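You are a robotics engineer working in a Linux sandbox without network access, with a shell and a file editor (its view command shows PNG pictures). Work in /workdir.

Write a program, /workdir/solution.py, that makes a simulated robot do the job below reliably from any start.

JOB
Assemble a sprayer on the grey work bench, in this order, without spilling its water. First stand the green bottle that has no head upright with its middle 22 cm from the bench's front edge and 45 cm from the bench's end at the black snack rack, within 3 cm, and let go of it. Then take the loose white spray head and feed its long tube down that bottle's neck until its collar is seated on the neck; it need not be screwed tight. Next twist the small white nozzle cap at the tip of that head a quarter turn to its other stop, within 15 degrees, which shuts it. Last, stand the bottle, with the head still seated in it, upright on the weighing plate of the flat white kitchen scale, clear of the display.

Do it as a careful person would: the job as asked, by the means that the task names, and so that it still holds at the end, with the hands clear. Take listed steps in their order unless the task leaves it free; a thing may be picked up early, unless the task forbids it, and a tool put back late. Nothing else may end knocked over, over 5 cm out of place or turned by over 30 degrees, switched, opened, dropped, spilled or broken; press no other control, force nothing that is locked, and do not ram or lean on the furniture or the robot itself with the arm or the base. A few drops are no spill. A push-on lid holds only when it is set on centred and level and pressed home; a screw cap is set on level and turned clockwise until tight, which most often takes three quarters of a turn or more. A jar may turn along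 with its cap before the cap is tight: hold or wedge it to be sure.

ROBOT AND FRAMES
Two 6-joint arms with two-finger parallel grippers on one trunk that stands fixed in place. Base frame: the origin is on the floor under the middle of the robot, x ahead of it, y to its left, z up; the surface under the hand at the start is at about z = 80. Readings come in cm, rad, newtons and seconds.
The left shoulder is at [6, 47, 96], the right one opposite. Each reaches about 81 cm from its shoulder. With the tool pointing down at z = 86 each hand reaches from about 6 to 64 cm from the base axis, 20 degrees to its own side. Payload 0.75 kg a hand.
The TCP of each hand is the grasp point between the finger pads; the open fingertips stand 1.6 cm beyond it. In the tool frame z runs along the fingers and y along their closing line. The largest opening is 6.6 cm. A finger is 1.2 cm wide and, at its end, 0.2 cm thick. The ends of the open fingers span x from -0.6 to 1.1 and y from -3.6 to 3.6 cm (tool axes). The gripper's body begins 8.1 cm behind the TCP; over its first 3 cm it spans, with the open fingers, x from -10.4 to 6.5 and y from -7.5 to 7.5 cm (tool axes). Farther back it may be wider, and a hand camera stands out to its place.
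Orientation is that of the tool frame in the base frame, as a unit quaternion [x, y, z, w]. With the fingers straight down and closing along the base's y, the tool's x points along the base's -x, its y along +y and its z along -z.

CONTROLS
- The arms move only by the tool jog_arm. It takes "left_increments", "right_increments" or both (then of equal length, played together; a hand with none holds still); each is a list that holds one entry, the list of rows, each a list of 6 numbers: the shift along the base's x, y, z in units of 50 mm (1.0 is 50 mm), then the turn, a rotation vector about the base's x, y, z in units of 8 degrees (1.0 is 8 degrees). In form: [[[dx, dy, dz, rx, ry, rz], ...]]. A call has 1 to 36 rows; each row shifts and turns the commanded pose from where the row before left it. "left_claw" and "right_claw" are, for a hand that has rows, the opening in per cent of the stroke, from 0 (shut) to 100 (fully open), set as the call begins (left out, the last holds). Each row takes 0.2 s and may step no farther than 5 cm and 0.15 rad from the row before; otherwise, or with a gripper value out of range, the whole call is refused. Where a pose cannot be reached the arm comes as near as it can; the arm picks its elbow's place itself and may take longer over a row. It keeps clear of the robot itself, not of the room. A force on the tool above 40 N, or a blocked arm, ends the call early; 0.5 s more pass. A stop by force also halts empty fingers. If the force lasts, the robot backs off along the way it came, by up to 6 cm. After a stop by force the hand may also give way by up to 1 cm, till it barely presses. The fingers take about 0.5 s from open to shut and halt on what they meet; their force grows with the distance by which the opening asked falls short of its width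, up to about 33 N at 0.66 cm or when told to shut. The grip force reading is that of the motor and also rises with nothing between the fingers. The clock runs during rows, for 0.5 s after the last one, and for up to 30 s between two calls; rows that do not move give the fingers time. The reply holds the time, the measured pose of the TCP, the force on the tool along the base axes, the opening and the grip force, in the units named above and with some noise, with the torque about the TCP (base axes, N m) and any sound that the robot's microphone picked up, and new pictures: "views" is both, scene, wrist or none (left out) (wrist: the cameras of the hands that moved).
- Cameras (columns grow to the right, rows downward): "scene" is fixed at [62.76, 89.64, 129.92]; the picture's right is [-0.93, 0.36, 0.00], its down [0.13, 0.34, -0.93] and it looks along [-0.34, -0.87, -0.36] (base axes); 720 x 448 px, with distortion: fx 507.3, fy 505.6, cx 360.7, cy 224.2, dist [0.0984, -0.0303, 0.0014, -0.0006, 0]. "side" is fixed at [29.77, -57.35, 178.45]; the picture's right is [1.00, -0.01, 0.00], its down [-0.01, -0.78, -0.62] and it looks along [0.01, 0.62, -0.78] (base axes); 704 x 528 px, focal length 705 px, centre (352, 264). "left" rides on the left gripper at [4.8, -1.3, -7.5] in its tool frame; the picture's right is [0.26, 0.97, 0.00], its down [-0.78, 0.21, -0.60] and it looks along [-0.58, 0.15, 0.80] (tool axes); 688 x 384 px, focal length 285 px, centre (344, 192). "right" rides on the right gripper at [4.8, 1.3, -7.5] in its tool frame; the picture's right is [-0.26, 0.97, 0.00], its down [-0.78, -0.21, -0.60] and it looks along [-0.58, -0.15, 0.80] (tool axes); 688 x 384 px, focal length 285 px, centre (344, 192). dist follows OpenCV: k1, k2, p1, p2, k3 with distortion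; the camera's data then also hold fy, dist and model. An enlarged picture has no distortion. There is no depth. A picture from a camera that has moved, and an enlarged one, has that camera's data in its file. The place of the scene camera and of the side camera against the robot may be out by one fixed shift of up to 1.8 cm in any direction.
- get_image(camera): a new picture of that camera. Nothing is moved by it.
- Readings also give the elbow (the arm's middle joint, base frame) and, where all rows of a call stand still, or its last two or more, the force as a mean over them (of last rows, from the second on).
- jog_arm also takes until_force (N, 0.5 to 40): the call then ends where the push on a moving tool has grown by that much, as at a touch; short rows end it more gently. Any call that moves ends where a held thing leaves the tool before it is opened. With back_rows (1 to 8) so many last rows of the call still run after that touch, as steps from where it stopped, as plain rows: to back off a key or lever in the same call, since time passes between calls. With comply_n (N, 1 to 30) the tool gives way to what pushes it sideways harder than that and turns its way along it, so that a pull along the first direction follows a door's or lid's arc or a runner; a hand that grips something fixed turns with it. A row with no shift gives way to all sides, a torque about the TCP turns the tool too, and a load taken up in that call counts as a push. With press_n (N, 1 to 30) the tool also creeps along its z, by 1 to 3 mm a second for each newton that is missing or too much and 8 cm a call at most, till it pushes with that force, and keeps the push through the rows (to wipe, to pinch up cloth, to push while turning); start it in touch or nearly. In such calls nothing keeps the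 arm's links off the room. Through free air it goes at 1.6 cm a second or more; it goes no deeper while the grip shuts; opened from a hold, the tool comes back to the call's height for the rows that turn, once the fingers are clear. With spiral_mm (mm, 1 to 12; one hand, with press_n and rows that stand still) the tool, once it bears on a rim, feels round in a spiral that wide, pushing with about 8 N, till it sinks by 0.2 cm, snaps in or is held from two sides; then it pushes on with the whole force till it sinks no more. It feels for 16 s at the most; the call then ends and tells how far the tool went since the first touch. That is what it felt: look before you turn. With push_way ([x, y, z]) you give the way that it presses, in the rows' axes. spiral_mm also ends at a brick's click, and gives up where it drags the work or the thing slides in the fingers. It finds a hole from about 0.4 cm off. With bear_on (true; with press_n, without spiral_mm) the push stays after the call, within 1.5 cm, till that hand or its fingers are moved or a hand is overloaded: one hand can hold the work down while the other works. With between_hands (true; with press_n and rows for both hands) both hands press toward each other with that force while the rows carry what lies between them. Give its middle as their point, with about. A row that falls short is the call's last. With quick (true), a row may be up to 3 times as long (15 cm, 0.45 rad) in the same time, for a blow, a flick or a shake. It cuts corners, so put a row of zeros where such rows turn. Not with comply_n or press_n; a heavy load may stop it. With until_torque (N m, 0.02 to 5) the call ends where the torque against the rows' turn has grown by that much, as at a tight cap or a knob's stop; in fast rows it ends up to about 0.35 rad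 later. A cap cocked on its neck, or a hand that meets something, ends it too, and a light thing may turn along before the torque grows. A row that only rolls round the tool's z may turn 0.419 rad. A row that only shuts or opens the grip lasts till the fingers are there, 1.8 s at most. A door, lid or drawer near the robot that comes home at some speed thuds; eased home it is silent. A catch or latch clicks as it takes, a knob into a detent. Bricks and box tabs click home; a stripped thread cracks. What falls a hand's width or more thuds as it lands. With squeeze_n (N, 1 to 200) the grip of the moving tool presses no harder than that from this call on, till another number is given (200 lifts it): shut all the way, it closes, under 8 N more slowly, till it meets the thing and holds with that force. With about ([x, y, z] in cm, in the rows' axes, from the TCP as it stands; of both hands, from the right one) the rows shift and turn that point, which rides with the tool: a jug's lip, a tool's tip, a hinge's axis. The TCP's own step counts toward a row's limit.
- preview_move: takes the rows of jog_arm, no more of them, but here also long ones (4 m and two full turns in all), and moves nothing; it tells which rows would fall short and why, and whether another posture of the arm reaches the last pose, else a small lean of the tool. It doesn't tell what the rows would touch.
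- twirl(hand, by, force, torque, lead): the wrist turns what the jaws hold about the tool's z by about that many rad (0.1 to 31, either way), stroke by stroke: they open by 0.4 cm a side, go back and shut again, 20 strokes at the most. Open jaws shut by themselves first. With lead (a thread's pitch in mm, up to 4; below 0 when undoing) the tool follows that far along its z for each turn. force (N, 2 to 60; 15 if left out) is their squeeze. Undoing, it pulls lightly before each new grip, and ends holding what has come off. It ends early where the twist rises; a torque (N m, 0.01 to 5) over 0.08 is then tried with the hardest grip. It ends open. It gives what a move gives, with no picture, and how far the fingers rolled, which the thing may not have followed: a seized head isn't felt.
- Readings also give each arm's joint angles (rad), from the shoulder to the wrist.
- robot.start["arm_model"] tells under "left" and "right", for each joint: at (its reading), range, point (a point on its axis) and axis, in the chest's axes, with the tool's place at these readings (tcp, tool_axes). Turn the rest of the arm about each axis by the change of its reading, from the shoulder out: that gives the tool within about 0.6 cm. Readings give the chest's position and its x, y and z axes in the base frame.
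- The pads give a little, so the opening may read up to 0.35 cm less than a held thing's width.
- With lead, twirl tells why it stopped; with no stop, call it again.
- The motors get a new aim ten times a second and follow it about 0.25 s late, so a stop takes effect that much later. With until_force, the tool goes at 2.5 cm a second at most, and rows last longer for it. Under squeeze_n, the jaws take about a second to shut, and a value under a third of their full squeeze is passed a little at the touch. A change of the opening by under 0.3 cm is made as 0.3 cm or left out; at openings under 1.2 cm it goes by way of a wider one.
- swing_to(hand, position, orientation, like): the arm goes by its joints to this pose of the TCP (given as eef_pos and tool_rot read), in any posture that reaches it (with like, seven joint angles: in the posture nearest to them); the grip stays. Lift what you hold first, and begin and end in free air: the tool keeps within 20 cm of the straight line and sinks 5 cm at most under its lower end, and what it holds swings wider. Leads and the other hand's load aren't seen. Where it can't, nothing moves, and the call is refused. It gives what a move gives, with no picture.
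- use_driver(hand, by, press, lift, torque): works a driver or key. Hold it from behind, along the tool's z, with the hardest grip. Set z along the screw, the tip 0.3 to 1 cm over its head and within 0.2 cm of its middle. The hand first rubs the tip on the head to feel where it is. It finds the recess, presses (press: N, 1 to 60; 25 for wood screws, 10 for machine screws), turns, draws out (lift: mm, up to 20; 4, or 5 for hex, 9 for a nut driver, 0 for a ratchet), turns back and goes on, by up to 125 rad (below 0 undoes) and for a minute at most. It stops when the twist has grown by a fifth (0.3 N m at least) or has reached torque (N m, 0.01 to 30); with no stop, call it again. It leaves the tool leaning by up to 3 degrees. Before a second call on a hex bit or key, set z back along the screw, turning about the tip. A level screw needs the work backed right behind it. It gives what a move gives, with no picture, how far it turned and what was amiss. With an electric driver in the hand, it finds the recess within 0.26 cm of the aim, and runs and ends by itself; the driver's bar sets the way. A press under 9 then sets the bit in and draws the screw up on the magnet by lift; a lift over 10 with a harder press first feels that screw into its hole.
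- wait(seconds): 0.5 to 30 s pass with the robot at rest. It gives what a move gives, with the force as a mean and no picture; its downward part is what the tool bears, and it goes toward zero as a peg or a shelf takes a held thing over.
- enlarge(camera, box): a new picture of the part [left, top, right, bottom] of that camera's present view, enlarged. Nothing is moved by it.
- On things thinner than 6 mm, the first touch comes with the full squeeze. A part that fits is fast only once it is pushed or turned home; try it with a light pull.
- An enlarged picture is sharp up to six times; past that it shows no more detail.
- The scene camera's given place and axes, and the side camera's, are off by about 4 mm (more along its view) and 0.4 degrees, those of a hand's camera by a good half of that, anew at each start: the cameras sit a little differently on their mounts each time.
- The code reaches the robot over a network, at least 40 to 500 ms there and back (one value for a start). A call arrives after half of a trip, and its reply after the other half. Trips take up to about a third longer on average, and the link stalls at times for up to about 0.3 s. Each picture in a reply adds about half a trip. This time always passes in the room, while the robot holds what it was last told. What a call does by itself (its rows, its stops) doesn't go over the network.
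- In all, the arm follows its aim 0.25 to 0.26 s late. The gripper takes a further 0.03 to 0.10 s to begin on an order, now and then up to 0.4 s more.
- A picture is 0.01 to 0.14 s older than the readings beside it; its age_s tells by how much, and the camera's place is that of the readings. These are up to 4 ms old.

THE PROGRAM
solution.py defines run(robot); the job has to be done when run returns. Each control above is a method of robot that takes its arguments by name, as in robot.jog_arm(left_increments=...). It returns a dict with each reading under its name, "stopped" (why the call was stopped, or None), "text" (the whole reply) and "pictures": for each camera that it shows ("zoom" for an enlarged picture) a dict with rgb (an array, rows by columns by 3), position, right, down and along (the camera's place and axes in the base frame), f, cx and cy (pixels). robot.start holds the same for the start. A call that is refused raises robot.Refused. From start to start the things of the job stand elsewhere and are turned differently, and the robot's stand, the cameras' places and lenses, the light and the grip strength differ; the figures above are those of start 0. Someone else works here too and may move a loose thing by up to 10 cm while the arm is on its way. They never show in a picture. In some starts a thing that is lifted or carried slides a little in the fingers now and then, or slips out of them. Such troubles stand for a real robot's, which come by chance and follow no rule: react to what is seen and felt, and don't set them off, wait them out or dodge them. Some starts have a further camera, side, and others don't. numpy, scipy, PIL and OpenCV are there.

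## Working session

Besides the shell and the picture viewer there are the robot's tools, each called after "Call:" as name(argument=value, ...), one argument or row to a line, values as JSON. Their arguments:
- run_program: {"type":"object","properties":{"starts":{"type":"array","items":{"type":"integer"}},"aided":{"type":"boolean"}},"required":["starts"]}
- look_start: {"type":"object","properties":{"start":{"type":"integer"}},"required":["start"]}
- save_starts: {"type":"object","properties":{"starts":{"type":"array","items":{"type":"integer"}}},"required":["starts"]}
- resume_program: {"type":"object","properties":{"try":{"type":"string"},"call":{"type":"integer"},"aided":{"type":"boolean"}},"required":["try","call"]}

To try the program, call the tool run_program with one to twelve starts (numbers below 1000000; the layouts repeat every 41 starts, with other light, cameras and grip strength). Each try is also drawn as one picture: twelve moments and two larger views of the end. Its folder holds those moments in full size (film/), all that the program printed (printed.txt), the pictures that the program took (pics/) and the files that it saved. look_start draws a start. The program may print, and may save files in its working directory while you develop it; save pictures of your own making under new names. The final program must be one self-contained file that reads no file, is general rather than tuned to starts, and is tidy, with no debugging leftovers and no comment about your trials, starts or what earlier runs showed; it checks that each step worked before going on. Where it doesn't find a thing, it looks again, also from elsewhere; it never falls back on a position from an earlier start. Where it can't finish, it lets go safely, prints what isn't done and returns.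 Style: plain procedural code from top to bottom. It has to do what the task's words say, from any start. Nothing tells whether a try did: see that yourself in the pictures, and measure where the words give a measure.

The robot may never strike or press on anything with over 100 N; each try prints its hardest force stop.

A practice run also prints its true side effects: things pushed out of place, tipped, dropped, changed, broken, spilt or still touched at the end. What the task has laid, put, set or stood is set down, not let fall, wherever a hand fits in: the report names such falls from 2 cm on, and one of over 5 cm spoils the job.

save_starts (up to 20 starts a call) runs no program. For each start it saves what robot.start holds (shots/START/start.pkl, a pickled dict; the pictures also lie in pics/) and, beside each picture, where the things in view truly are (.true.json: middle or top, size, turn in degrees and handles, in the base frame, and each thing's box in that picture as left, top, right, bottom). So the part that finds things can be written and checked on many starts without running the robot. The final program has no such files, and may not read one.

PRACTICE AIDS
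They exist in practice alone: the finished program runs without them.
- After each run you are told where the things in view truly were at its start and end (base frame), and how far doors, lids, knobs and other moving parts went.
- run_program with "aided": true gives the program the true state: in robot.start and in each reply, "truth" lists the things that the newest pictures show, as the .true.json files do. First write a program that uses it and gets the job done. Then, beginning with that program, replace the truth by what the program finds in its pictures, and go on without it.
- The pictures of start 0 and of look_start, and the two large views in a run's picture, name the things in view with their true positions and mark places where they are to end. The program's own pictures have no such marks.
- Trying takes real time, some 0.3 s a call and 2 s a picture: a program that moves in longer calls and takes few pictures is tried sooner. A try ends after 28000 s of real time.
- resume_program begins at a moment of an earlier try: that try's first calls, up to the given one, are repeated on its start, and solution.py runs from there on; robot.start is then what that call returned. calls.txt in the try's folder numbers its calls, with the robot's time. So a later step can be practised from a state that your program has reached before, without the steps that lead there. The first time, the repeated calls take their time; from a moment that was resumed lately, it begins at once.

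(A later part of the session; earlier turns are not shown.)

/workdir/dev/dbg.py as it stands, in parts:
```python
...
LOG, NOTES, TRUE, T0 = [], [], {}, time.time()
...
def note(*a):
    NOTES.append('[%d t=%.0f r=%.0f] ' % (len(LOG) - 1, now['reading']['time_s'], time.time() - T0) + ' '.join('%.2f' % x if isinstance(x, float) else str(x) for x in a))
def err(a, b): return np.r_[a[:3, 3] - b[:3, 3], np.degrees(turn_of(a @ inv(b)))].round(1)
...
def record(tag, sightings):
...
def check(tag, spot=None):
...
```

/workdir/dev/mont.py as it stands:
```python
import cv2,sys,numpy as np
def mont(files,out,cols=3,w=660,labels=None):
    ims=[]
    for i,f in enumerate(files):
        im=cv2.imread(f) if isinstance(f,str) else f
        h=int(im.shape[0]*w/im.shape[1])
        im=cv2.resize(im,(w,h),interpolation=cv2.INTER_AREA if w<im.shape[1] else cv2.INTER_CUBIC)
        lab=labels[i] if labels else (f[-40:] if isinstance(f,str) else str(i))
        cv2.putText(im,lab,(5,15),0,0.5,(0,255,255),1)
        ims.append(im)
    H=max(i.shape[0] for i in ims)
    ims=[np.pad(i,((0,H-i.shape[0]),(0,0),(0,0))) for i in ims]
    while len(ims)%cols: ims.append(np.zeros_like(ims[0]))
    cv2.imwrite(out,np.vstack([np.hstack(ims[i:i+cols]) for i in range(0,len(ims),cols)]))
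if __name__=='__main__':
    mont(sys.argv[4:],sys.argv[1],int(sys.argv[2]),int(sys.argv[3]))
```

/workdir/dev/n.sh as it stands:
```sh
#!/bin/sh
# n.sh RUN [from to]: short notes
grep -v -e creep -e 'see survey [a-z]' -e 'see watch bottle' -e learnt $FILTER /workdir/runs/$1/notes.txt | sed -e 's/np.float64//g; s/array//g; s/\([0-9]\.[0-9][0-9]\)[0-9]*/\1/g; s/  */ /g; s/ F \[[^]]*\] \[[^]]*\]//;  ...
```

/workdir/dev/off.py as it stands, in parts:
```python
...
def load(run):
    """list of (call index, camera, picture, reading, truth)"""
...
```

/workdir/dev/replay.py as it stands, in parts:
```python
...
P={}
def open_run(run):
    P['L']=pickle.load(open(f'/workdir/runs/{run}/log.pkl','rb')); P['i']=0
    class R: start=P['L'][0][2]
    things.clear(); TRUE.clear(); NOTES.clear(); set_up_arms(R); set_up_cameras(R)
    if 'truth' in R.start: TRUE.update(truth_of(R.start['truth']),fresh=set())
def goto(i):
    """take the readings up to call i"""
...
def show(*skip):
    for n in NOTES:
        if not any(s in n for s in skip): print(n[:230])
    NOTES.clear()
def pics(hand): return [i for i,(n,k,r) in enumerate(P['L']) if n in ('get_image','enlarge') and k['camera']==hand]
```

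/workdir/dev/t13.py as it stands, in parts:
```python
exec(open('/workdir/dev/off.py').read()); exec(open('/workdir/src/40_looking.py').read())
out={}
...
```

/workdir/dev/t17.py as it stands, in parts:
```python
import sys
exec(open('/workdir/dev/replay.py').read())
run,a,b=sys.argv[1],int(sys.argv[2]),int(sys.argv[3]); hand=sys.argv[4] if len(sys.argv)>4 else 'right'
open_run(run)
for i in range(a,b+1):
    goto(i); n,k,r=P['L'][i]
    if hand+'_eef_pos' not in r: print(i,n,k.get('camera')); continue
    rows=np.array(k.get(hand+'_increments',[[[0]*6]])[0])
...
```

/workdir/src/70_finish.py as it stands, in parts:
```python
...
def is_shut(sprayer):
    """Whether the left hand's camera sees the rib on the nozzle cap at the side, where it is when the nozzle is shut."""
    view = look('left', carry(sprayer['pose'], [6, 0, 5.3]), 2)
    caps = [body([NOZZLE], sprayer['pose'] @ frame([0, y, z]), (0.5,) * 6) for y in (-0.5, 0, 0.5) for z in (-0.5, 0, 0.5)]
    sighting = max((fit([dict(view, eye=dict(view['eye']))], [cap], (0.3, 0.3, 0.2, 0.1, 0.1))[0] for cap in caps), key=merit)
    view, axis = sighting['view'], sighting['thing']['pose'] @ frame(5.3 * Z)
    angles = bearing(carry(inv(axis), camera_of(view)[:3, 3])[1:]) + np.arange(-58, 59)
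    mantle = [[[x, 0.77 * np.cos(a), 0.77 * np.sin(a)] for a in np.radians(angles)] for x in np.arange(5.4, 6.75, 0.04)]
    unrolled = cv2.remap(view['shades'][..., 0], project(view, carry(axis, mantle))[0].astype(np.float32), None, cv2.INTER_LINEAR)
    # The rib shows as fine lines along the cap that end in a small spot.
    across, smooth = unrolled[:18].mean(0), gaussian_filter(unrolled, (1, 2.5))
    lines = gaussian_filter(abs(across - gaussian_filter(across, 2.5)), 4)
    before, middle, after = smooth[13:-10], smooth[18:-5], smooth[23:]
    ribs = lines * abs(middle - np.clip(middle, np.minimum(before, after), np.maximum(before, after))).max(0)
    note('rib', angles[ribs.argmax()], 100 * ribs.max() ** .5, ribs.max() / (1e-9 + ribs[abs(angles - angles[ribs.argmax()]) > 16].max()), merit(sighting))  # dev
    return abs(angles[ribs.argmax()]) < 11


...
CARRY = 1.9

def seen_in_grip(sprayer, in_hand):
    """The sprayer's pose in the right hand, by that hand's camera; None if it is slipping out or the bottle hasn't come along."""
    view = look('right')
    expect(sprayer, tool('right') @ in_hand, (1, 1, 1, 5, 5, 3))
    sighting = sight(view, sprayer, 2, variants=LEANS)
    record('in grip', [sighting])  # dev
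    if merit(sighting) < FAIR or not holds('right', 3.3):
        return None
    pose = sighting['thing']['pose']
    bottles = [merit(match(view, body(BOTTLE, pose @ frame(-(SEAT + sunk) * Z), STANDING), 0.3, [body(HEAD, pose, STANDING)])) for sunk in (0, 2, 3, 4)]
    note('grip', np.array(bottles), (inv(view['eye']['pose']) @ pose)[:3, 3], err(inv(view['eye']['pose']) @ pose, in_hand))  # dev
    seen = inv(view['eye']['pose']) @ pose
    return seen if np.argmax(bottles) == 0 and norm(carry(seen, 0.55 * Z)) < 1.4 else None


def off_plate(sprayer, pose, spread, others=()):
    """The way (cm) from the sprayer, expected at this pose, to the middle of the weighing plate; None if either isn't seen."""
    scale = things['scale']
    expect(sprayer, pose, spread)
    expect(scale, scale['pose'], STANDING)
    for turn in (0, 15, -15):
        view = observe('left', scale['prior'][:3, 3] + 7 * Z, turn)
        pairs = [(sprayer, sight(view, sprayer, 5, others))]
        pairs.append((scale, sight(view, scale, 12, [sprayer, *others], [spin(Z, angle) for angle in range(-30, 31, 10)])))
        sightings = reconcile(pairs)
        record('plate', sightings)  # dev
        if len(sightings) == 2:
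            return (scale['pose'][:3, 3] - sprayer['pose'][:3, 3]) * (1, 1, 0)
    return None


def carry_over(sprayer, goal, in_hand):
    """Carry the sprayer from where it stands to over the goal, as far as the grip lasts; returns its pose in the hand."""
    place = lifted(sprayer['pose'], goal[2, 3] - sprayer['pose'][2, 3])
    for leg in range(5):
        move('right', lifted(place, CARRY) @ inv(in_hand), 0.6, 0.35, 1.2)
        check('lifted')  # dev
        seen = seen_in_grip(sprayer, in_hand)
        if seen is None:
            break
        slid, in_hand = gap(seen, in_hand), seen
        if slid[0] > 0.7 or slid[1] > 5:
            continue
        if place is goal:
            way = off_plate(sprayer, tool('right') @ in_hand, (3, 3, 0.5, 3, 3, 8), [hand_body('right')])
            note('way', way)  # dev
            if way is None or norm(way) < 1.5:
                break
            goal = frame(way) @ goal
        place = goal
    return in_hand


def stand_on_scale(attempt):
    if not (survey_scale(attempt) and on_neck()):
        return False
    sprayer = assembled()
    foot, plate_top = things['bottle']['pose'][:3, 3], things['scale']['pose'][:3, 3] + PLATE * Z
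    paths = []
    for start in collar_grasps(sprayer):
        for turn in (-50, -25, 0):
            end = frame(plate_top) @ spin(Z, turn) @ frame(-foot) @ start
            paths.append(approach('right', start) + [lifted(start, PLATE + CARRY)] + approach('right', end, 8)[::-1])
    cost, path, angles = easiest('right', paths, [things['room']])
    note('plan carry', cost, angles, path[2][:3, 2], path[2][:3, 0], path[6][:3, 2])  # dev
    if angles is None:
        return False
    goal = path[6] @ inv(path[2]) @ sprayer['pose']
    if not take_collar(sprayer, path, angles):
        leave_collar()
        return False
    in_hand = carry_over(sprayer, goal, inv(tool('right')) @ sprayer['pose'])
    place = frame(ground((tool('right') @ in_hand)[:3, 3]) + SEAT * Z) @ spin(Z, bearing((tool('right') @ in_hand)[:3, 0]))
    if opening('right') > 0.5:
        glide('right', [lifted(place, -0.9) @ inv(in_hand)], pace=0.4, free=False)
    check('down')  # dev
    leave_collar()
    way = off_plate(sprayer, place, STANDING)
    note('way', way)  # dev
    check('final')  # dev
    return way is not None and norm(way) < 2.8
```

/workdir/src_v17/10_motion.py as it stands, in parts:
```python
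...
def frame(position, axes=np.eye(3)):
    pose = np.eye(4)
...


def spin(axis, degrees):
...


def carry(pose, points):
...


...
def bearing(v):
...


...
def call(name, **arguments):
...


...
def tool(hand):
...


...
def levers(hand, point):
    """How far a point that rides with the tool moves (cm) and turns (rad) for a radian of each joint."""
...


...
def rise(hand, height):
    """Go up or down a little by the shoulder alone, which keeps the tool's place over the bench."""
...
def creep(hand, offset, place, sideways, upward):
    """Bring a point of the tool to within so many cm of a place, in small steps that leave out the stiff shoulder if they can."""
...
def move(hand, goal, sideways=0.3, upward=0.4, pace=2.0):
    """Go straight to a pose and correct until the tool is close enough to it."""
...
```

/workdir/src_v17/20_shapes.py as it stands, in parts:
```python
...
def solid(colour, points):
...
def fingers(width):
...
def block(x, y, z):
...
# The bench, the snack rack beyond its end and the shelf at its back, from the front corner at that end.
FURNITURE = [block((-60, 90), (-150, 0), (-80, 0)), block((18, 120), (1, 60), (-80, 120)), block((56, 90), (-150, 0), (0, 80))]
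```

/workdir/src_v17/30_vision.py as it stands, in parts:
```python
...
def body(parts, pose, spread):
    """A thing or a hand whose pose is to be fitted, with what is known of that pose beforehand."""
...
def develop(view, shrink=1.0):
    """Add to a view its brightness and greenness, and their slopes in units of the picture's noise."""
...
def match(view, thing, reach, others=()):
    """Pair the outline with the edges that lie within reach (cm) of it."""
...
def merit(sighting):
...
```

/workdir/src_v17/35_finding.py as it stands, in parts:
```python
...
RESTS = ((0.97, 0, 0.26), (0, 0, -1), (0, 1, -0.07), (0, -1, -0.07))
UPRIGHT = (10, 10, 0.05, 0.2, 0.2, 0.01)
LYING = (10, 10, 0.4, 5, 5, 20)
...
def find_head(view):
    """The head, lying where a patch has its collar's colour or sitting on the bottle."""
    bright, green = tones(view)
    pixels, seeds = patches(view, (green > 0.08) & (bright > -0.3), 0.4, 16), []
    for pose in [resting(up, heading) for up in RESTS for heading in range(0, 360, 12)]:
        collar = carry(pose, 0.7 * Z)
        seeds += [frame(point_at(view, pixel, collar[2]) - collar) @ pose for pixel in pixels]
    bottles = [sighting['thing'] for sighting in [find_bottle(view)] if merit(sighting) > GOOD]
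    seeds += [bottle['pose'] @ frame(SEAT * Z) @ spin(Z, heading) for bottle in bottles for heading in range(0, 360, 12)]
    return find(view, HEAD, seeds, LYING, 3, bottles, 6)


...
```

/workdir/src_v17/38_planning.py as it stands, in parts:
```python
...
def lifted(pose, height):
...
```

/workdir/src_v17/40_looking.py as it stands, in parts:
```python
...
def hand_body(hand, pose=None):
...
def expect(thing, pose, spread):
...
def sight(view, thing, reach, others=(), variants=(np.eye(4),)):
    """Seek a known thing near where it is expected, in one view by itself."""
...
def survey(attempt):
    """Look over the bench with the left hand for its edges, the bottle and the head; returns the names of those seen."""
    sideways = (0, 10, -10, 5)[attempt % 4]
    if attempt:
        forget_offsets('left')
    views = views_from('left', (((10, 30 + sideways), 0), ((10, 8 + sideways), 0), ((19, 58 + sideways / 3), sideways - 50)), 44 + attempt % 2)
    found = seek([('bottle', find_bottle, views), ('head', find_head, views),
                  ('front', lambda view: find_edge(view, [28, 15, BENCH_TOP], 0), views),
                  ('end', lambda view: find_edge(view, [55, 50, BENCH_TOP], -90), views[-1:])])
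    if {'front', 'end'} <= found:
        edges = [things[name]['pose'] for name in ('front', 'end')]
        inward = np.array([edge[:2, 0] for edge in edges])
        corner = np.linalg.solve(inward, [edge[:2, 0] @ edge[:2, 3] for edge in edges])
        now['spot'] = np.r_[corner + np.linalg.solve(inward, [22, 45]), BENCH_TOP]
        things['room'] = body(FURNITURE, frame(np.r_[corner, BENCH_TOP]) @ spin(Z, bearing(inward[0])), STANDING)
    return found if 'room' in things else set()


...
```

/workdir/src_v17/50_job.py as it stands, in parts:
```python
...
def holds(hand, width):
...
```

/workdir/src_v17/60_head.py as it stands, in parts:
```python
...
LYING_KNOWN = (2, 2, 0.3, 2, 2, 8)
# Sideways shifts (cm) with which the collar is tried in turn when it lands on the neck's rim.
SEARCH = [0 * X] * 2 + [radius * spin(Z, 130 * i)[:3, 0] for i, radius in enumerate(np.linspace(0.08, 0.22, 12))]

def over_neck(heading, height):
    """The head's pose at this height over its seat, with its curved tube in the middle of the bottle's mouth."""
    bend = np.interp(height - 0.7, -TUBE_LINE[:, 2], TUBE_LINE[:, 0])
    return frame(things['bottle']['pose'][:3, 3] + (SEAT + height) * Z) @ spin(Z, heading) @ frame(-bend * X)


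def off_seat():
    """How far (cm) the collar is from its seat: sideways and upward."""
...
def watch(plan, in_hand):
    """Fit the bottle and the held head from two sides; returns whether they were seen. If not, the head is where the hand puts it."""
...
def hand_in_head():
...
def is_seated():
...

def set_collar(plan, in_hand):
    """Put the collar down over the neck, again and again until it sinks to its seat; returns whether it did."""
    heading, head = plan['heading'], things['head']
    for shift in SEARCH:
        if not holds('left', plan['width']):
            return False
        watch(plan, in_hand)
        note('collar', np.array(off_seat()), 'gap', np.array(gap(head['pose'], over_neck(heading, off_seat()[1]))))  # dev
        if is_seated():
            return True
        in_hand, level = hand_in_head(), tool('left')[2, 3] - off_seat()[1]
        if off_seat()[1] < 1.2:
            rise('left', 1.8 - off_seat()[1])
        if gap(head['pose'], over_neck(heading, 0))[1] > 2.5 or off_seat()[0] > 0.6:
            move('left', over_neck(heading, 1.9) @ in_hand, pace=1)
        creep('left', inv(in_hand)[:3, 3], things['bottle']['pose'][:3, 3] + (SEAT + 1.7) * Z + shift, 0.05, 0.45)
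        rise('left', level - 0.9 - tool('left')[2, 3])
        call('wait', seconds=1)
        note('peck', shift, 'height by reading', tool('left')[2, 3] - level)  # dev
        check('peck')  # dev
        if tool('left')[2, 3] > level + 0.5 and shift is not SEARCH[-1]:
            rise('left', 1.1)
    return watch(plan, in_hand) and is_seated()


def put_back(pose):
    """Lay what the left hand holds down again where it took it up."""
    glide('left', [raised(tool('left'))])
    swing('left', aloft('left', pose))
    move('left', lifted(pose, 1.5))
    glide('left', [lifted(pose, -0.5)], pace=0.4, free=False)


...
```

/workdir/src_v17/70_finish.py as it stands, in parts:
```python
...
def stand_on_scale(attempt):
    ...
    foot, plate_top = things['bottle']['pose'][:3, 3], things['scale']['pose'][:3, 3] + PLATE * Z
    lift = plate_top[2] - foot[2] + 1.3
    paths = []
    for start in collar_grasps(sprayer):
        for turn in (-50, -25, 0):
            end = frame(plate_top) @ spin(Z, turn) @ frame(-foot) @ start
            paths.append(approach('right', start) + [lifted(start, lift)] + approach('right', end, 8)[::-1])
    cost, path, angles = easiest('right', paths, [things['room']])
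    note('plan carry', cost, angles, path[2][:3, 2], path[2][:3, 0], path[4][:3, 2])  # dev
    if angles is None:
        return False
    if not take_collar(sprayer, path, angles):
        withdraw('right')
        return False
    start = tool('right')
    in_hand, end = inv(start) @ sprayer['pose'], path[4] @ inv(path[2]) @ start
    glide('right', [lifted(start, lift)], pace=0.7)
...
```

```bash
cd /workdir && python3 - <<'EOF'
import re
s=open('src/70_finish.py').read()
a=s.index('def seen_in_grip'); b=s.index('def off_plate')
s=s[:a]+'''def seen_in_grip(sprayer, in_hand):
    """The sprayer's pose in the right hand, by that hand's camera, and whether it hangs firmly there with the bottle on its head."""
    view = look('right')
    expect(sprayer, tool('right') @ in_hand, (1, 1, 1, 5, 5, 3))
    sighting = sight(view, sprayer, 2, variants=LEANS)
    record('in grip', [sighting])  # dev
    if merit(sighting) < FAIR:
        return in_hand, False
    pose = sighting['thing']['pose']
    bottles = [merit(match(view, body(BOTTLE, pose @ frame(-(SEAT + sunk) * Z), STANDING), 0.3, [body(HEAD, pose, STANDING)])) for sunk in (0, 2, 3, 4)]
    note('grip', np.array(bottles), carry(inv(view['eye']['pose']) @ pose, 0.55 * Z), err(inv(view['eye']['pose']) @ pose, in_hand))  # dev
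    in_hand = inv(view['eye']['pose']) @ pose
    return in_hand, holds('right', 3.3) and np.argmax(bottles) == 0 and norm(carry(in_hand, 0.55 * Z)) < 1.2


'''+s[b:]
a=s.index('def carry_over'); b=s.index('def stand_on_scale')
s=s[:a]+'''def carry_over(sprayer, goal):
    """Lift the sprayer and, if the grip is firm, bring it over the middle of the plate; returns its pose in the hand."""
    in_hand, place = inv(tool('right')) @ sprayer['pose'], lifted(sprayer['pose'], goal[2, 3] - sprayer['pose'][2, 3])
    for leg in range(4):
        move('right', lifted(goal if leg else place, CARRY) @ inv(in_hand), 0.6, 0.35, 1.2)
        check('lifted')  # dev
        in_hand, firm = seen_in_grip(sprayer, in_hand)
        if not firm:
            break
        if leg:
            way = off_plate(sprayer, tool('right') @ in_hand, (3, 3, 0.5, 3, 3, 8), [hand_body('right')])
            note('way', way)  # dev
            if way is None or norm(way) < 1.5:
                break
            goal = frame(way) @ goal
    return in_hand


'''+s[b:]
s=s.replace("path[6][:3, 2]","path[4][:3, 2]").replace("goal = path[6] @","goal = path[4] @").replace("carry_over(sprayer, goal, inv(tool('right')) @ sprayer['pose'])","carry_over(sprayer, goal)")
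open('src/70_finish.py','w').write(s)
EOF
cat > dev/t25.py <<'EOF'
exec(open('/workdir/dev/replay.py').read())
D=pickle.load(open('/workdir/dev/nozzles.pkl','rb'))
open_run('017_start0')
for d in D:
    if d['m'] not in (0,3,5,6): continue
    arms['left'].update(mount=d['mount'],balance=d['balance'])
    pose,eyep=d['believed']
    def look(*a): return develop(dict(hand='left',eye=dict(body(fingers(d['width']),eyep,HAND_SPREAD),levers=levers('left',tool('left')[:3,3])),rgb=d['rgb'],lens=d['lens']))
    r=is_shut(dict(pose=pose)); print(d['s'],d['m'],d['nozzle'],r,NOTES[-1].split(']')[1])
EOF
python3 dev/t25.py; W=170 FILTER="-e watch" dev/n.sh 017_start2 | awk '/plan twist/{exit} 1' | tail -n +9 | cut -c1-170
```

```text
0 0 90.0 False  rib 89.81 18.187439 98.78068 0.40
0 3 10.8 True  rib 8.66 6.890084 1.3985778 0.30
0 5 0.0 True  rib 0.41 11.165468 26.447142 0.38
0 6 0.0 True  rib -0.32 13.83937 126.0948 0.35
2 0 90.0 False  rib 91.79 20.65678 3392.2126 0.43
2 3 10.3 True  rib 6.33 11.290042 2.460476 0.22
2 5 0.0 True  rib 1.57 11.703639 563.87714 0.38
2 6 0.0 True  rib 1.43 9.671806 691.9187 0.41
4 0 90.0 False  rib 83.69 20.600918 14.498092 0.42
4 3 10.7 False  rib 12.62 3.9773529 5.746986 0.34
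4 5 0.0 True  rib -0.74 10.327586 316.37225 0.41
4 6 0.0 True  rib 1.69 9.521249 283.93237 0.41
8 0 90.0 False  rib 92.35 20.28457 1549.4608 0.37
8 3 11.5 True  rib 7.53 18.68106 80.64993 0.31
8 5 0.0 True  rib -3.93 22.53131 348.85312 0.40
8 6 0.0 True  rib -4.28 19.640198 196.40254 0.37
22 0 90.0 False  rib 93.07 19.104061 1749.646 0.33
22 3 10.1 False  rib 12.01 11.595537 1.6999501 0.18
22 5 0.0 True  rib 1.20 10.97623 141.58743 0.33
22 6 0.0 True  rib 0.88 11.322594 221.19179 0.32
37 0 90.0 False  rib 91.76 22.33372 1598.4835 0.32
37 3 11.3 True  rib -5.77 10.557879 1.4652565 0.20
37 5 0.0 True  rib -2.36 17.696564 539.5893 0.33
37 6 0.0 True  rib -1.34 17.784523 470.38672 0.37
[29 t=66] see placed: bottle 0.60/111 [-0.2 0.6 -0. -0. -0. 0. ] eye [-0.1 -0.1 0.1 0.1 -0. -0.3]
[31 t=70] check placed w 6.60 6.60 TRUE bottle [49.5 0.3 80. ] tilt 0 spot err [0.76 0.28 0. ] bottle-spot [ 0.5 -0.7 0. ]
[31 t=70] plan lay 0.29 [ 1.6 -0.24 1.93 -1.02 1.7 -1.35] [ 0.85 0.16 -0.5 ] [-0.42 -0.13 -0.9 ] [35.43 25.18 82.15]
[34 t=78] see close in 4: head 0.75/307 [0.1 0.5 0. 0.5 0.2 0.7] eye [ 0. -0.1 0.2 -0.1 -0.3 0. ]
[37 t=81] see close in 0: head 0.77/237 [ 0.2 0.5 -0. 0.3 0.4 0.3] eye [ 0. -0. 0.1 0. -0.1 0. ]
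[38 t=83] stopped left left hand out of reach, approached as far as the arm can
[38 t=83] check lay head w 5.38 6.60 TRUE bottle [49.5 0.3 80. ] tilt 0 tcp in head [-0.54 3.24 -0.85]
[38 t=83] check laid head w 5.38 6.60 TRUE bottle [49.5 0.3 80. ] tilt 0 tcp in head [-0.54 3.24 -0.85]
[47 t=96] see survey: bottle 0.58/119 bottle 0.59/137 head 0.37/43 head 0.62/181 edge 0.58/90 edge 0.69/135 edge 0.59/120
[47 t=96] plan lay 0.30 [ 1.59 -0.22 1.92 -1.02 1.68 -1.37] [ 0.85 0.15 -0.5 ] [-0.41 -0.13 -0.9 ] [35.77 24.75 82.15]
[50 t=128] see close in 4: head 0.75/306 [ 0.3 -0.1 0.1 0.9 0.2 0.5] eye [ 0.1 -0.1 0.4 -0.3 -0.4 0.1]
[53 t=132] see close in 0: head 0.77/238 [ 0.5 -0.1 0.1 0.8 0.2 0.2] eye [ 0. -0. 0.1 0. -0.1 0. ]
[54 t=134] stopped left left hand out of reach, approached as far as the arm can
[54 t=134] check lay head w 5.38 6.60 TRUE bottle [49.5 0.3 80. ] tilt 0 tcp in head [ 0.22 3.4 -1.02]
[54 t=134] check laid head w 5.38 6.60 TRUE bottle [49.5 0.3 80. ] tilt 0 tcp in head [ 0.22 3.4 -1.02]
[61 t=145] see survey: bottle 0.59/123 bottle 0.59/133 head 0.47/152 head 0.62/183 edge 0.65/147 edge 0.72/127 edge 0.49/101
[61 t=145] plan lay 0.33 [ 1.49 -0.26 1.85 -0.87 1.64 1.66] [ 0.75 0.14 -0.64] [ 0.12 0.58 -0.81] [36.28 25.61 82.11]
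[64 t=170] see close in 4: head 0.63/330 [0.3 0.4 0.1 0.5 0.6 0.3] eye [ 0.1 -0.1 0.1 -0.1 -0.2 0.1]
[67 t=174] see close in 0: head 0.65/300 [ 0.3 0.5 0.1 0.5 0.7 -0.3] eye [ 0. -0. 0. -0. -0.1 0. ]
[72 t=188] check lay head w 3.27 6.60 TRUE bottle [49.5 0.3 80. ] tilt 0 tcp in head [-0.43 0.48 0.81]
[73 t=190] check laid head w 3.27 6.60 TRUE bottle [49.5 0.3 80. ] tilt 0 tcp in head [-0.46 0.49 0.84]
[81 t=202] see survey: bottle 0.57/133 bottle 0.59/108 head 0.66/229 head 0.73/234 edge 0.65/148 edge 0.69/120 edge 0.49/100
[81 t=202] plan head 1.83 73.65 [ 0.56 0.07 1.25 0.05 1.81 -1.24] [ 1.04 0.48 1.34 -1.83 0.78 -1.22] [ 0. -1. 0.] [39, 95]
[84 t=227] see close in 4: head 0.76/286 [ 0.7 0.5 0.2 1.9 1.1 -0.3] eye [ 0. 0. 0. -0. -0.1 0. ]
[87 t=230] see close in 0: head 0.76/282 [ 0.7 0.5 0.1 1.2 1.1 -0.4] eye [-0. 0. 0. 0.1 0. -0. ]
[93 t=240] check grip head w 3.27 6.60 TRUE bottle [49.5 0.3 80. ] tilt 0 tcp in head [-0.4 0.83 1.26]
[102 t=259] feed 15.42 miss 1.14 gap [0.59 3.45]
[112 t=277] feed 14.80 miss 0.50 gap [0.14 1.78]
[117 t=289] feed 14.21 miss 0.06 gap [0.06 0.56]
[124 t=303] feed 9.84 miss 0.06 gap [0.21 1.34]
[129 t=314] collar [0.12 1.52] gap [0.12 1.1 ]
[139 t=330] peck [0. 0. 0.] height by reading 0.72
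[139 t=330] check peck w 3.27 6.60 TRUE bottle [49.5 0.3 80. ] tilt 0 rel [ 0.28 -0.15 0.76] fit-true [-0.16 0.17 0.76] [ 0.3 -0.9 0.6] 
[144 t=336] collar [0.28 0.73] gap [0.28 1.99]
[155 t=354] peck [0. 0. 0.] height by reading 0.65
[155 t=354] check peck w 3.27 6.60 TRUE bottle [49.6 0.2 80. ] tilt 0 rel [ 0.16 -0.06 0.68] fit-true [ 0.07 -0.1 0.05] [ 1.2 -1.9 -0.8] 
[160 t=360] collar [0.16 0.71] gap [0.16 4.15]
[166 t=371] peck [0.08 0. 0. ] height by reading 0.70
[166 t=371] check peck w 3.27 6.60 TRUE bottle [49.6 0.2 80. ] tilt 0 rel [ 0.24 -0. 0.76] fit-true [-0.09 -0.05 -0.05] [-0.1 3.2 1.7] 
[171 t=377] collar [0.24 0.73] gap [0.24 1.22]
[180 t=392] peck [-0.06 0.07 0. ] height by reading 0.77
[180 t=392] check peck w 3.27 6.60 TRUE bottle [49.6 0.2 80. ] tilt 0 rel [0.27 0.18 0.67] fit-true [-0.03 -0.21 0.06] [ 1.3 -0.4 -0.2] 
[185 t=398] collar [0.43 0.71] gap [0.43 3.03]
[191 t=409] peck [-0.02 -0.1 0. ] height by reading 0.02
[191 t=409] check peck w 3.27 6.60 TRUE bottle [49.5 0.2 80. ] tilt 1 rel [ 0.07 -0.1 0.05] fit-true [0.25 0.38 0.67] [-2.5 1.6 1.8] 
[195 t=414] collar [ 0.12 -0.03] gap [0.12 0.89]
[200 t=423] check seated w 6.57 6.60 TRUE bottle [49.5 0.2 80. ] tilt 0 rel [0.01 0.03 0. ] fit-true [-0.03 -0.15 -0.03] [0.7 0.5 0.6] 
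```

```bash
cd /workdir && sed -i 's/    return abs(angles\[ribs.argmax()\]) < 11/    return ribs.max() > 0.001 and abs(angles[ribs.argmax()]) < 11/' src/70_finish.py && python3 dev/t17.py 017_start2 32 40 left | cut -c1-230; python3 - <<'EOF'
import pickle
L=pickle.load(open('/workdir/runs/017_start2/log.pkl','rb'))
for i in (36,38,54): print(L[i][2]['text'][:900].split('truth')[0],'\n')
print(L[0][2]['arm_model']['left']['range'])
EOF
```

```text
32 swing_to rows 1 [0 0 0 0 0 0]  pos [21.75, 21.76, 112.03] F [1.7, -13.0, 2.8] T [-0.18, -0.05, -0.41] w 6.6 gf 0.0 | [49.5  0.3 80. ] 0 
33 jog_arm rows 9 [  0.2  -0.1 -21.4  -1.   -1.8   0.7]  pos [21.99, 22.4, 91.48] F [0.1, -1.8, 6.7] T [0.23, -0.23, 0.3] w 6.6 gf 0.0 | [49.5  0.3 80. ] 0 
34 get_image left
35 jog_arm rows 3 [0. 0. 0. 0. 0. 0.] 81.81818181818183 pos [22.0, 22.42, 91.34] F [-0.3, 2.1, 4.8] T [0.15, -0.28, 0.07] w 5.38 gf 0.0 | [49.5  0.3 80. ] 0 
36 jog_arm rows 4 [ 4.   1.3 -3.2  1.   0.1  0.4]  pos [25.78, 23.49, 88.15] F [-0.7, -2.1, 6.1] T [0.22, -0.23, 0.31] w 5.38 gf 0.1 | [49.5  0.3 80. ] 0 
37 get_image left
38 jog_arm rows 4 [ 3.5  0.8 -1.8 -0.5  0.1 -0.2]  pos [26.24, 23.63, 87.89] F [-1.1, -2.2, 5.7] T [0.23, -0.22, 0.28] w 5.38 gf 0.0 | [49.5  0.3 80. ] 0 
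39 jog_arm rows 12 [-7.1 -1.  26.2 -2.6  2.3 -1.5]  pos [19.04, 22.45, 112.93] F [1.6, -2.4, -7.6] T [-0.3, 0.21, -0.34] w 5.38 gf 0.0 | [49.5  0.3 80. ] 0 
40 jog_arm rows 3 [0. 0. 0. 0. 0. 0.] 100.0 pos [19.04, 22.46, 112.95] F [-0.1, -2.6, -7.7] T [-0.13, 0.07, -0.17] w 6.6 gf 0.1 | [49.5  0.3 80. ] 0 
time_s: 81.4
left_eef_pos: [25.78, 23.49, 88.15]
left_tool_rot: [0.862, 0.107, 0.492, -0.063]
left_contact_force: [-0.7, -2.1, 6.1]
left_wrist_torque: [0.22, -0.23, 0.31]
left_gripper_width: 5.38
left_grip_force: 0.1
left_joint angles: [1.461, 0.223, 0.0, 2.375, -1.166, 1.19, -0.592]
left_elbow: [7.41, 34.59, 123.87]
right_eef_pos: [26.35, -37.82, 115.52]
right_tool_rot: [-0.173, 0.985, -0.004, -0.013]
right_contact_force: [7.7, 5.1, 8.2]
right_wrist_torque: [-0.04, 0.03, 0.0]
right_gripper_width: 6.6
right_grip_force: 0.1
right_joint angles: [0.424, -0.38, 0.0, 1.632, -0.002, 1.918, 0.077]
right_elbow: [0.88, -49.29, 126.13]
left joints allow a turn about the tool's z of: [2.443, -3.491]
chest position: [0.01, -0.01, 96.0]
chest axes: [[1.0, 0.0, 0.0], [0.0, 1.0, 0.0], [0.0, 0.0, 1.0]] 

time_s: 82.8
left_eef_pos: [26.24, 23.63, 87.89]
left_tool_rot: [0.862, 0.108, 0.491, -0.063]
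left_contact_force: [-1.1, -2.2, 5.7]
left_wrist_torque: [0.23, -0.22, 0.28]
left_gripper_width: 5.38
left_grip_force: 0.0
left_joint angles: [1.442, 0.23, 0.0, 2.379, -1.183, 1.178, -0.583]
left_elbow: [7.61, 34.51, 123.9]
left hand out of reach, approached as far as the arm can: row 1 (row 1: the arm would meet the robot's body; short by 0.8 cm and 0.0 rad)
right_eef_pos: [26.35, -37.82, 115.51]
right_tool_rot: [-0.173, 0.985, -0.004, -0.013]
right_contact_force: [9.0, 5.3, 8.3]
right_wrist_torque: [-0.02, 0.07, -0.04]
right_gripper_width: 6.6
right_grip_force: 0.1
right_joint angles: [0.424, -0.38, 0.0, 1.632, -0.002, 1.918, 0.077]
right_elbow: [0.88, -49.29, 126.13]
left joints allow a turn about the tool's z of: [0.0, 0.0]
chest position: [0.01, -0.01, 96.0]
chest axes: [[1.0, 0.0, 0.0], [0 

time_s: 133.6
left_eef_pos: [25.95, 23.51, 88.01]
left_tool_rot: [0.858, 0.112, 0.497, -0.06]
left_contact_force: [-1.8, -3.8, 7.0]
left_wrist_torque: [0.25, -0.26, 0.24]
left_gripper_width: 5.38
left_grip_force: 0.0
left_joint angles: [1.457, 0.232, 0.0, 2.377, -1.182, 1.192, -0.562]
left_elbow: [7.38, 34.39, 123.79]
left hand out of reach, approached as far as the arm can: row 1 (row 1: the arm would meet the robot's body; short by 1.0 cm and 0.0 rad)
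right_eef_pos: [25.76, -38.21, 116.23]
right_tool_rot: [-0.171, 0.985, 0.002, 0.008]
right_contact_force: [8.1, 5.6, 9.0]
right_wrist_torque: [-0.18, 0.25, -0.05]
right_gripper_width: 6.6
right_grip_force: 0.0
right_joint angles: [0.417, -0.422, 0.0, 1.639, 0.0, 1.908, 0.073]
right_elbow: [-0.3, -49.8, 125.8]
left joints allow a turn about the tool's z of: [0.0, 0.0]
chest position: [0.01, -0.01, 96.0]
chest axes: [[1.0, 0.0, 0.0], [0.0,  

[[-3.05433, 3.05433], [-1.81514, 1.22173], [0.0, 0.0], [0.03491, 3.10669], [-3.05433, 3.05433], [-1.8326, 2.19911], [-3.05433, 3.05433]]
```

```bash
cd /workdir && ls runs/017_start2/film | head -20; python3 dev/mont.py /tmp/m.jpg 2 800 start0/pics/000_scene.png start0/pics/000_side.png; grep -l "robot's body" runs/*/notes.txt 2>/dev/null | head; grep -h "robot's body\|the robot" runs/01[5-7]*/notes.txt | cut -c1-260 | head
```

```text
00_0s.png
01_47s.png
02_66s.png
03_92s.png
04_168s.png
05_224s.png
06_265s.png
07_331s.png
08_414s.png
09_529s.png
10_623s.png
11_759s.png
```

View /tmp/m.jpg

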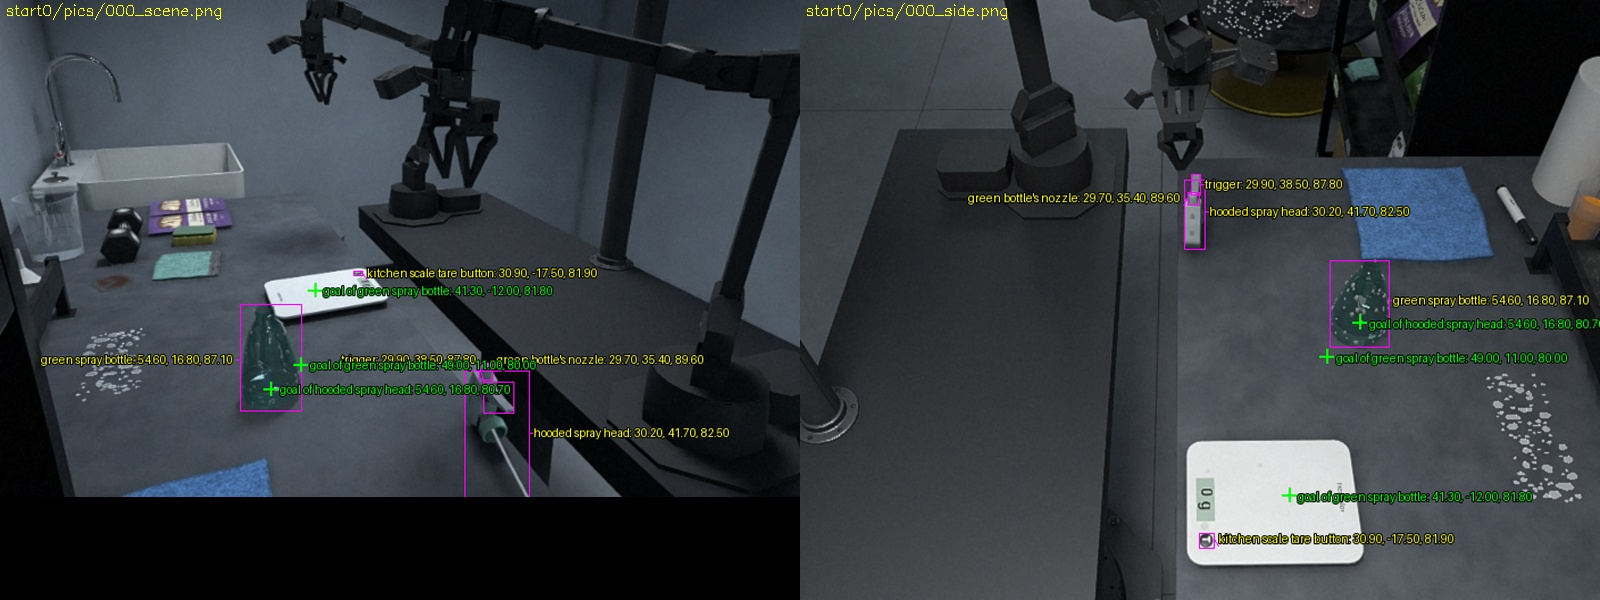

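```bash
cd /workdir && python3 - <<'EOF'
s=open('src/20_shapes.py').read()
s=s.replace("""FURNITURE = [block((-60, 90), (-150, 0), (-80, 0)), block((18, 120), (1, 60), (-80, 120)), block((56, 90), (-150, 0), (0, 80))]
""","""FURNITURE = [block((-60, 90), (-150, 0), (-80, 0)), block((18, 120), (1, 60), (-80, 120)), block((56, 90), (-150, 0), (0, 80))]
# The plate that the robot's arms stand on, in the base frame.
TRUNK = block((-25, 18.5), (-60, 60), (0, 84))
""")
open('src/20_shapes.py','w').write(s)
s=open('src/40_looking.py').read()
s=s.replace("""        things['room'] = body(FURNITURE, frame(np.r_[corner, BENCH_TOP]) @ spin(Z, bearing(inward[0])), STANDING)
""","""        bench = frame(np.r_[corner, BENCH_TOP]) @ spin(Z, bearing(inward[0]))
        things['room'] = body([TRUNK] + [solid('black', carry(bench, part['points'])) for part in FURNITURE], np.eye(4), STANDING)
""")
open('src/40_looking.py','w').write(s)
EOF
cat dev/t12.py; grep -H "check seated" runs/01[3-6]*/notes.txt | sed 's/ F \[[^]]*\] \[[^]]*\]//; s/  */ /g' | cut -c1-200
```

```text
import sys,glob,json
for f in sorted(glob.glob('/workdir/src/*.py'))+['/workdir/dev/dbg.py']: exec(open(f).read())
for n in map(int,sys.argv[1:]):
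    st=pickle.load(open(f'shots/{n}/start.pkl','rb'))
    class R: start=st
    set_up_arms(R); set_up_cameras(R); things.clear(); T={}
    for f in glob.glob(f'shots/{n}/pics/*.true.json'):
        j=json.load(open(f)); T.update(truth_of(j if isinstance(j,list) else j['things']))
    if 'head' not in T or 'corner' not in T: print(n,'no truth',list(T)); continue
    now['spot']=T['corner']+[22,-45,0]
    things.update(room=body(FURNITURE,frame(T['corner']),STANDING),bottle=body(BOTTLE,frame(now['spot']),UPRIGHT),head=body(HEAD,T['head'],LYING))
    t=time.time(); p=plan_insertion(); t=time.time()-t
    if p is None: print(n,now['spot'],'None %.0fs'%t, T['head'][2,:3]); continue
    print(n,now['spot'][:2],'%.0fs cost %.1f heading %.0f'%(t,p['cost'],p['heading']),p['grasp'][:3,2],p['angles'],p['high_angles'],[round(bearing(now['spot']-s[:3,3])) for s in p['stations']],end=' ')
    if os.environ.get('SHORT'): print(flush=True); continue
    things['head']['pose']=over_neck(p['heading'],0); sp=assembled(); c,path,a=plan_twist(sp['pose'])
    obstacles = [things['room'], sp] + [hand_body('left', pose) for pose in path]
    t=time.time(); c2,hp,ha=easiest('right', [approach('right', pose) for pose in collar_grasps(sp)], obstacles)
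    print('twist %.1f hold %.1f %.0fs'%(c,c2,time.time()-t),round(bearing(hp[2][:3,2])),hp[2][2,[0,2]],end=' ')
    if 'scale' in T:
        foot, plate_top = now['spot'], T['scale'][:3, 3] + PLATE * Z; paths=[]
        for start in collar_grasps(sp):
            for turn in (-50, -25, 0):
                end = frame(plate_top) @ spin(Z, turn) @ frame(-foot) @ start
                paths.append(approach('right', start) + [lifted(start, 3.1)] + approach('right', end, 8)[::-1])
        t=time.time(); c,path,a=easiest('right',paths,[things['room']]); print('carry %.1f %.0fs'%(c,time.time()-t),round(bearing(path[2][:3,2])),path[2][2,[0,2]],round(bearing(path[4][:3,2])),plate_top[:2],end='')
    print()
runs/015_start2/notes.txt:[116 t=279 r=575] check seated w 6.57 6.60 TRUE bottle [48.1 -1. 80. ] tilt 0 rel [-12.97 25.09 -11.68] fit-true [ 12.05 -26.96 28.65] [ 47.6 -88.3 -59.3] 
runs/015_start2/notes.txt:[150 t=366 r=747] check seated w 6.57 6.60 TRUE bottle [48.1 -1. 80. ] tilt 0 rel [-13.31 25.43 -11.66] fit-true [ 12.87 -26.58 28.06] [ 48.9 -87.5 -56.8] 
runs/015_start22/notes.txt:[208 t=444 r=1126] check seated w 6.55 6.60 TRUE bottle [54.1 10.5 80. ] tilt 0 rel [0.32 0.57 0.57] fit-true [-0.27 -0.18 1.02] [25.1 -5.3 25.8] 
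runs/015_start4/notes.txt:[60 t=144 r=273] check seated w 6.60 6.60 TRUE bottle [41.3 1.9 80. ] tilt 0 rel [-13.3 30.9 -10.88] fit-true [-1.28 -4.05 0.35] [-3.6 1. 5.4] 
runs/015_start4/notes.txt:[139 t=386 r=796] check seated w 6.59 6.60 TRUE bottle [42. 2.9 80. ] tilt 0 rel [-14.05 29.9 -10.88] fit-true [-0.73 -2.96 0.34] [-2.4 1.5 5.7] 
runs/016_start0/notes.txt:[40 t=89 r=210] check seated w 6.58 6.60 TRUE bottle [48.3 11. 80. ] tilt 0 rel [-18.2 27.98 -10.89] fit-true [-0.15 -0.42 0.06] [-0.5 -0.2 0.6] 
runs/016_start0/notes.txt:[64 t=151 r=354] check seated w 6.58 6.60 TRUE bottle [48.3 11. 80. ] tilt 0 rel [-18.2 27.98 -10.89] fit-true [0.04 0.16 0.19] [-0.7 -0. 0.4] 
runs/016_start0/notes.txt:[86 t=205 r=470] check seated w 6.58 6.60 TRUE bottle [48.3 11. 80. ] tilt 0 rel [-18. 27.88 -10.89] fit-true [-0.34 0.36 0.18] [-0.6 -0.1 0.5] 
runs/016_start0/notes.txt:[110 t=263 r=585] check seated w 6.58 6.60 TRUE bottle [48.3 11. 80. ] tilt 0 rel [-17.95 27.88 -10.89] fit-true [0.07 2.21 0.33] [-1.2 -0.7 -0. ] 
runs/016_start2/notes.txt:[74 t=183 r=435] check seated w 6.57 6.60 TRUE bottle [49.7 0.4 80. ] tilt 0 rel [-13.91 24.63 -11.62] fit-true [ 12.94 -26.28 27.9 ] [ 59.6 -83.5 -62.9] 
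runs/016_start2/notes.txt:[105 t=264 r=609] check seated w 6.60 6.60 TRUE bottle [49.7 0.4 80. ] tilt 0 rel [-13.8 24.64 -11.63] fit-true [ 12.58 -26.33 27.05] [ 57.2 -85.1 -64. ] 
runs/016_start2/notes.txt:[141 t=350 r=794] check seated w 6.57 6.60 TRUE bottle [49.7 0.4 80. ] tilt 0 rel [-13.57 24.82 -11.63] fit-true [ 12.66 -26.61 26.31] [ 58.3 -82.4 -63.4] 
runs/016_start2/notes.txt:[173 t=432 r=963] check seated w 6.57 6.60 TRUE bottle [49.7 0.4 80. ] tilt 0 rel [-13.47 24.82 -11.63] fit-true [ 11.89 -27. 27.14] [ 56.4 -83.5 -61.3] 
runs/016_start22/notes.txt:[132 t=224 r=606] check seated w 6.58 6.60 TRUE bottle [53.7 11.1 80. ] tilt 0 rel [-0.05 0.03 0. ] fit-true [-0.01 0.1 0.76] [-2.4 2.3 -0.4] 
runs/016_start22/notes.txt:[162 t=307 r=776] check seated w 6.60 6.60 TRUE bottle [53.9 11.2 80. ] tilt 0 rel [0.05 0.03 0. ] fit-true [0.28 2.75 0.26] [-1.3 1.3 -0.7] 
runs/016_start22/notes.txt:[264 t=464 r=1153] check seated w 6.58 6.60 TRUE bottle [46.4 14.6 97.5] tilt 12 rel [-0.2 -1.21 -0.23] fit-true [0.27 1.8 0.47] [-10.8 5.5 6. ] 
runs/016_start3/notes.txt:[44 t=102 r=226] check seated w 6.60 6.60 TRUE bottle [49.9 4.9 80. ] tilt 0 rel [-18.7 27.49 -10.89] fit-true [ 0.94 -0. 0.29] [-0.2 -0.2 0.1] 
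runs/016_start3/notes.txt:[68 t=166 r=390] check seated w 6.60 6.60 TRUE bottle [49.9 4.9 80. ] tilt 0 rel [-18.2 27.39 -10.89] fit-true [-0.94 0.64 0.33] [-0.1 -0.4 0.2] 
runs/016_start3/notes.txt:[91 t=227 r=508] check seated w 6.60 6.60 TRUE bottle [49.9 4.9 80. ] tilt 0 rel [-18.2 27.39 -10.89] fit-true [-0.07 0.67 0.33] [-0. -0.3 -0.3] 
runs/016_start3/notes.txt:[115 t=292 r=653] check seated w 6.60 6.60 TRUE bottle [49.9 4.9 80. ] tilt 0 rel [-18.1 27.39 -10.89] fit-true [-0.19 0.74 0.31] [-0. -0.4 -0.4] 
runs/016_start4/notes.txt:[41 t=96 r=208] check seated w 6.60 6.60 TRUE bottle [43.6 4.8 80. ] tilt 0 rel [-15.7 27.89 -10.88] fit-true [-0.12 -1. 0.28] [-0.8 0.4 0. ] 
runs/016_start4/notes.txt:[65 t=161 r=381] check seated w 6.60 6.60 TRUE bottle [43.6 4.8 80. ] tilt 0 rel [-15.7 27.89 -10.88] fit-true [-0.35 -0.46 0.18] [-0.1 -0. 1. ] 
runs/016_start4/notes.txt:[103 t=276 r=625] check seated w 6.60 6.60 TRUE bottle [43.6 4.8 80. ] tilt 0 rel [-15.55 28. -10.88] fit-true [-0.24 0.56 0.02] [-2. -0.4 2.4] 
```

```bash
cd /workdir && cat > dev/t26.py <<'EOF'
exec(open('/workdir/dev/replay.py').read())
open_run('015_start22'); goto(208)
print(TRUE['head'], TRUE['bottle'][:3,3]); print('up in head',TRUE['head'][2,:3]); print([ (i,P['L'][i][1]['camera']) for i in pics('left')+pics('right') if i>208][:8])
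for k in range(3):
    v=look('left'); t=time.time(); s=find_head(v); record('x',[s]); print(time.time()-t)
show()
EOF
python3 dev/t26.py
```

```text
[[ 0.46 -0.86  0.22 54.42]
 [ 0.78  0.51  0.37 11.07]
 [-0.43  0.    0.9  93.97]
 [ 0.    0.    0.    1.  ]] [54.1 10.5 80. ]
up in head [-0.43  0.    0.9 ]
[(210, 'left'), (212, 'left'), (214, 'left'), (216, 'left'), (218, 'left'), (220, 'left'), (222, 'left'), (224, 'left')]
4.635631322860718
4.629089593887329
4.654054641723633
[210 t=446 r=5] see x: head 0.23/109 [   2.9    4.    -0.6   -8.7  -33.8 -147.4] eye [ 0.  -0.1  0.2 -0.6 -0.6 -0. ]
[212 t=448 r=9] see x: head 0.23/161 [-0.8  2.7 -0.5 24.8 -3.1 39.1] eye [-0.3  0.  -0.4  1.   1.  -0.4]
[214 t=451 r=14] see x: head 0.21/159 [   7.4   -4.6   -0.6  -10.9  -37.1 -158.7] eye [ 0.2 -0.4  0.2 -1.  -1.  -0.8]
```

```bash
cd /workdir && python3 - <<'EOF'
s=open('src/35_finding.py').read()
s=s.replace("""    seeds += [bottle['pose'] @ frame(SEAT * Z) @ spin(Z, heading) for bottle in bottles for heading in range(0, 360, 12)]
""","""    seeds += [bottle['pose'] @ frame(SEAT * Z) @ spin(Z, heading) @ perch for bottle in bottles for heading in range(0, 360, 12) for perch in PERCHES]
""")
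s=s.replace("""UPRIGHT = (10""","""# The ways in which it can sit on the bottle: seated, or tipped forward on the neck's rim.
PERCHES = (np.eye(4), frame([0.65, 0, 0.6]) @ spin(Y, 25))
UPRIGHT = (10""")
open('src/35_finding.py','w').write(s)
s=open('src/60_head.py').read()
a=s.index("# Sideways shifts"); b=s.index("\n\ndef over_neck")
s=s[:a].rstrip('\n')+'\n'+s[b:]
a=s.index("def set_collar"); b=s.index("def put_back")
s=s[:a]+'''def set_collar(plan, in_hand):
    """Put the collar down over the neck, again and again until it sinks to its seat; returns whether it did."""
    heading, head, bottle, shift = plan['heading'], things['head'], things['bottle'], np.zeros(3)
    for peck in range(15):
        if not holds('left', plan['width']):
            return False
        seen = watch(plan, in_hand)
        (sideways, height), tilt = off_seat(), gap(head['pose'], over_neck(heading, 0))[1]
        note('collar', np.array(off_seat()), 'tilt', tilt)  # dev
        if seen and is_seated():
            return True
        in_hand, level = hand_in_head(), tool('left')[2, 3] - height
        if peck and seen and height < 1.2:
            # It has landed on the rim: aim a little farther the other way.
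            shift = np.clip(0.7 * shift + 0.5 * (bottle['pose'] - head['pose'])[:3, 3] * (1, 1, 0), -0.25, 0.25)
        if height < 1.2:
            rise('left', 1.8 - height)
        if tilt > (5 if height < 1.2 else 2.5) or sideways > 0.6:
            move('left', over_neck(heading, 1.9) @ in_hand, pace=1)
        creep('left', inv(in_hand)[:3, 3], bottle['pose'][:3, 3] + (SEAT + 1.7) * Z + shift, 0.05, 0.45)
        rise('left', level - 0.9 - tool('left')[2, 3])
        call('wait', seconds=1)
        note('peck', shift, 'height by reading', tool('left')[2, 3] - level)  # dev
        check('peck')  # dev
        if tool('left')[2, 3] > level + 0.5:
            rise('left', 1.1)
    return False


'''+s[b:]
open('src/60_head.py','w').write(s)
EOF
sed -n 1,14p src/60_head.py; python3 dev/t26.py | tail -3
```

```text
# ---------------------------------------------------------------- step 2: the head into the bottle

# Grasps in the head's frame: (tool pose, width between the fingers, opening to come in with).
GRASPS = ([(aim([1.4, 0, 4.7], 180, pitch), 2.4, 6.6) for pitch in (5, 20, 35)]
          + [(aim([0, 0, 0.6], side, pitch, roll, 0.45), 3.3, 5.4) for side in (-90, 90) for pitch in (0, 12) for roll in (0, 180)])
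HOVER = 14.6
LYING_KNOWN = (2, 2, 0.3, 2, 2, 8)


def over_neck(heading, height):
    """The head's pose at this height over its seat, with its curved tube in the middle of the bottle's mouth."""
    bend = np.interp(height - 0.7, -TUBE_LINE[:, 2], TUBE_LINE[:, 0])
[210 t=446 r=5] see x: head 0.31/119 [-1.2  3.6  0.   0.1  0.7 -5.5] eye [ 0.1  0.2 -0.1  0.7  0.2  0.4]
[212 t=448 r=10] see x: head 0.37/216 [-2.3  2.   0.1  2.4  1.1  0.2] eye [-0.3 -0.2 -0.3  0.1  1.3 -0.3]
[214 t=451 r=14] see x: head 0.28/232 [ 0.3  2.1  0.1 -0.7  2.1 -6.2] eye [-0.1  0.5 -0.1  1.5  0.4  0.3]
```

```bash
cd /workdir && python3 dev/mont.py /tmp/m.jpg 3 620 /tmp/rep/o210_x_0.jpg /tmp/rep/o212_x_0.jpg /tmp/rep/o214_x_0.jpg
```

```text
(no output)
```

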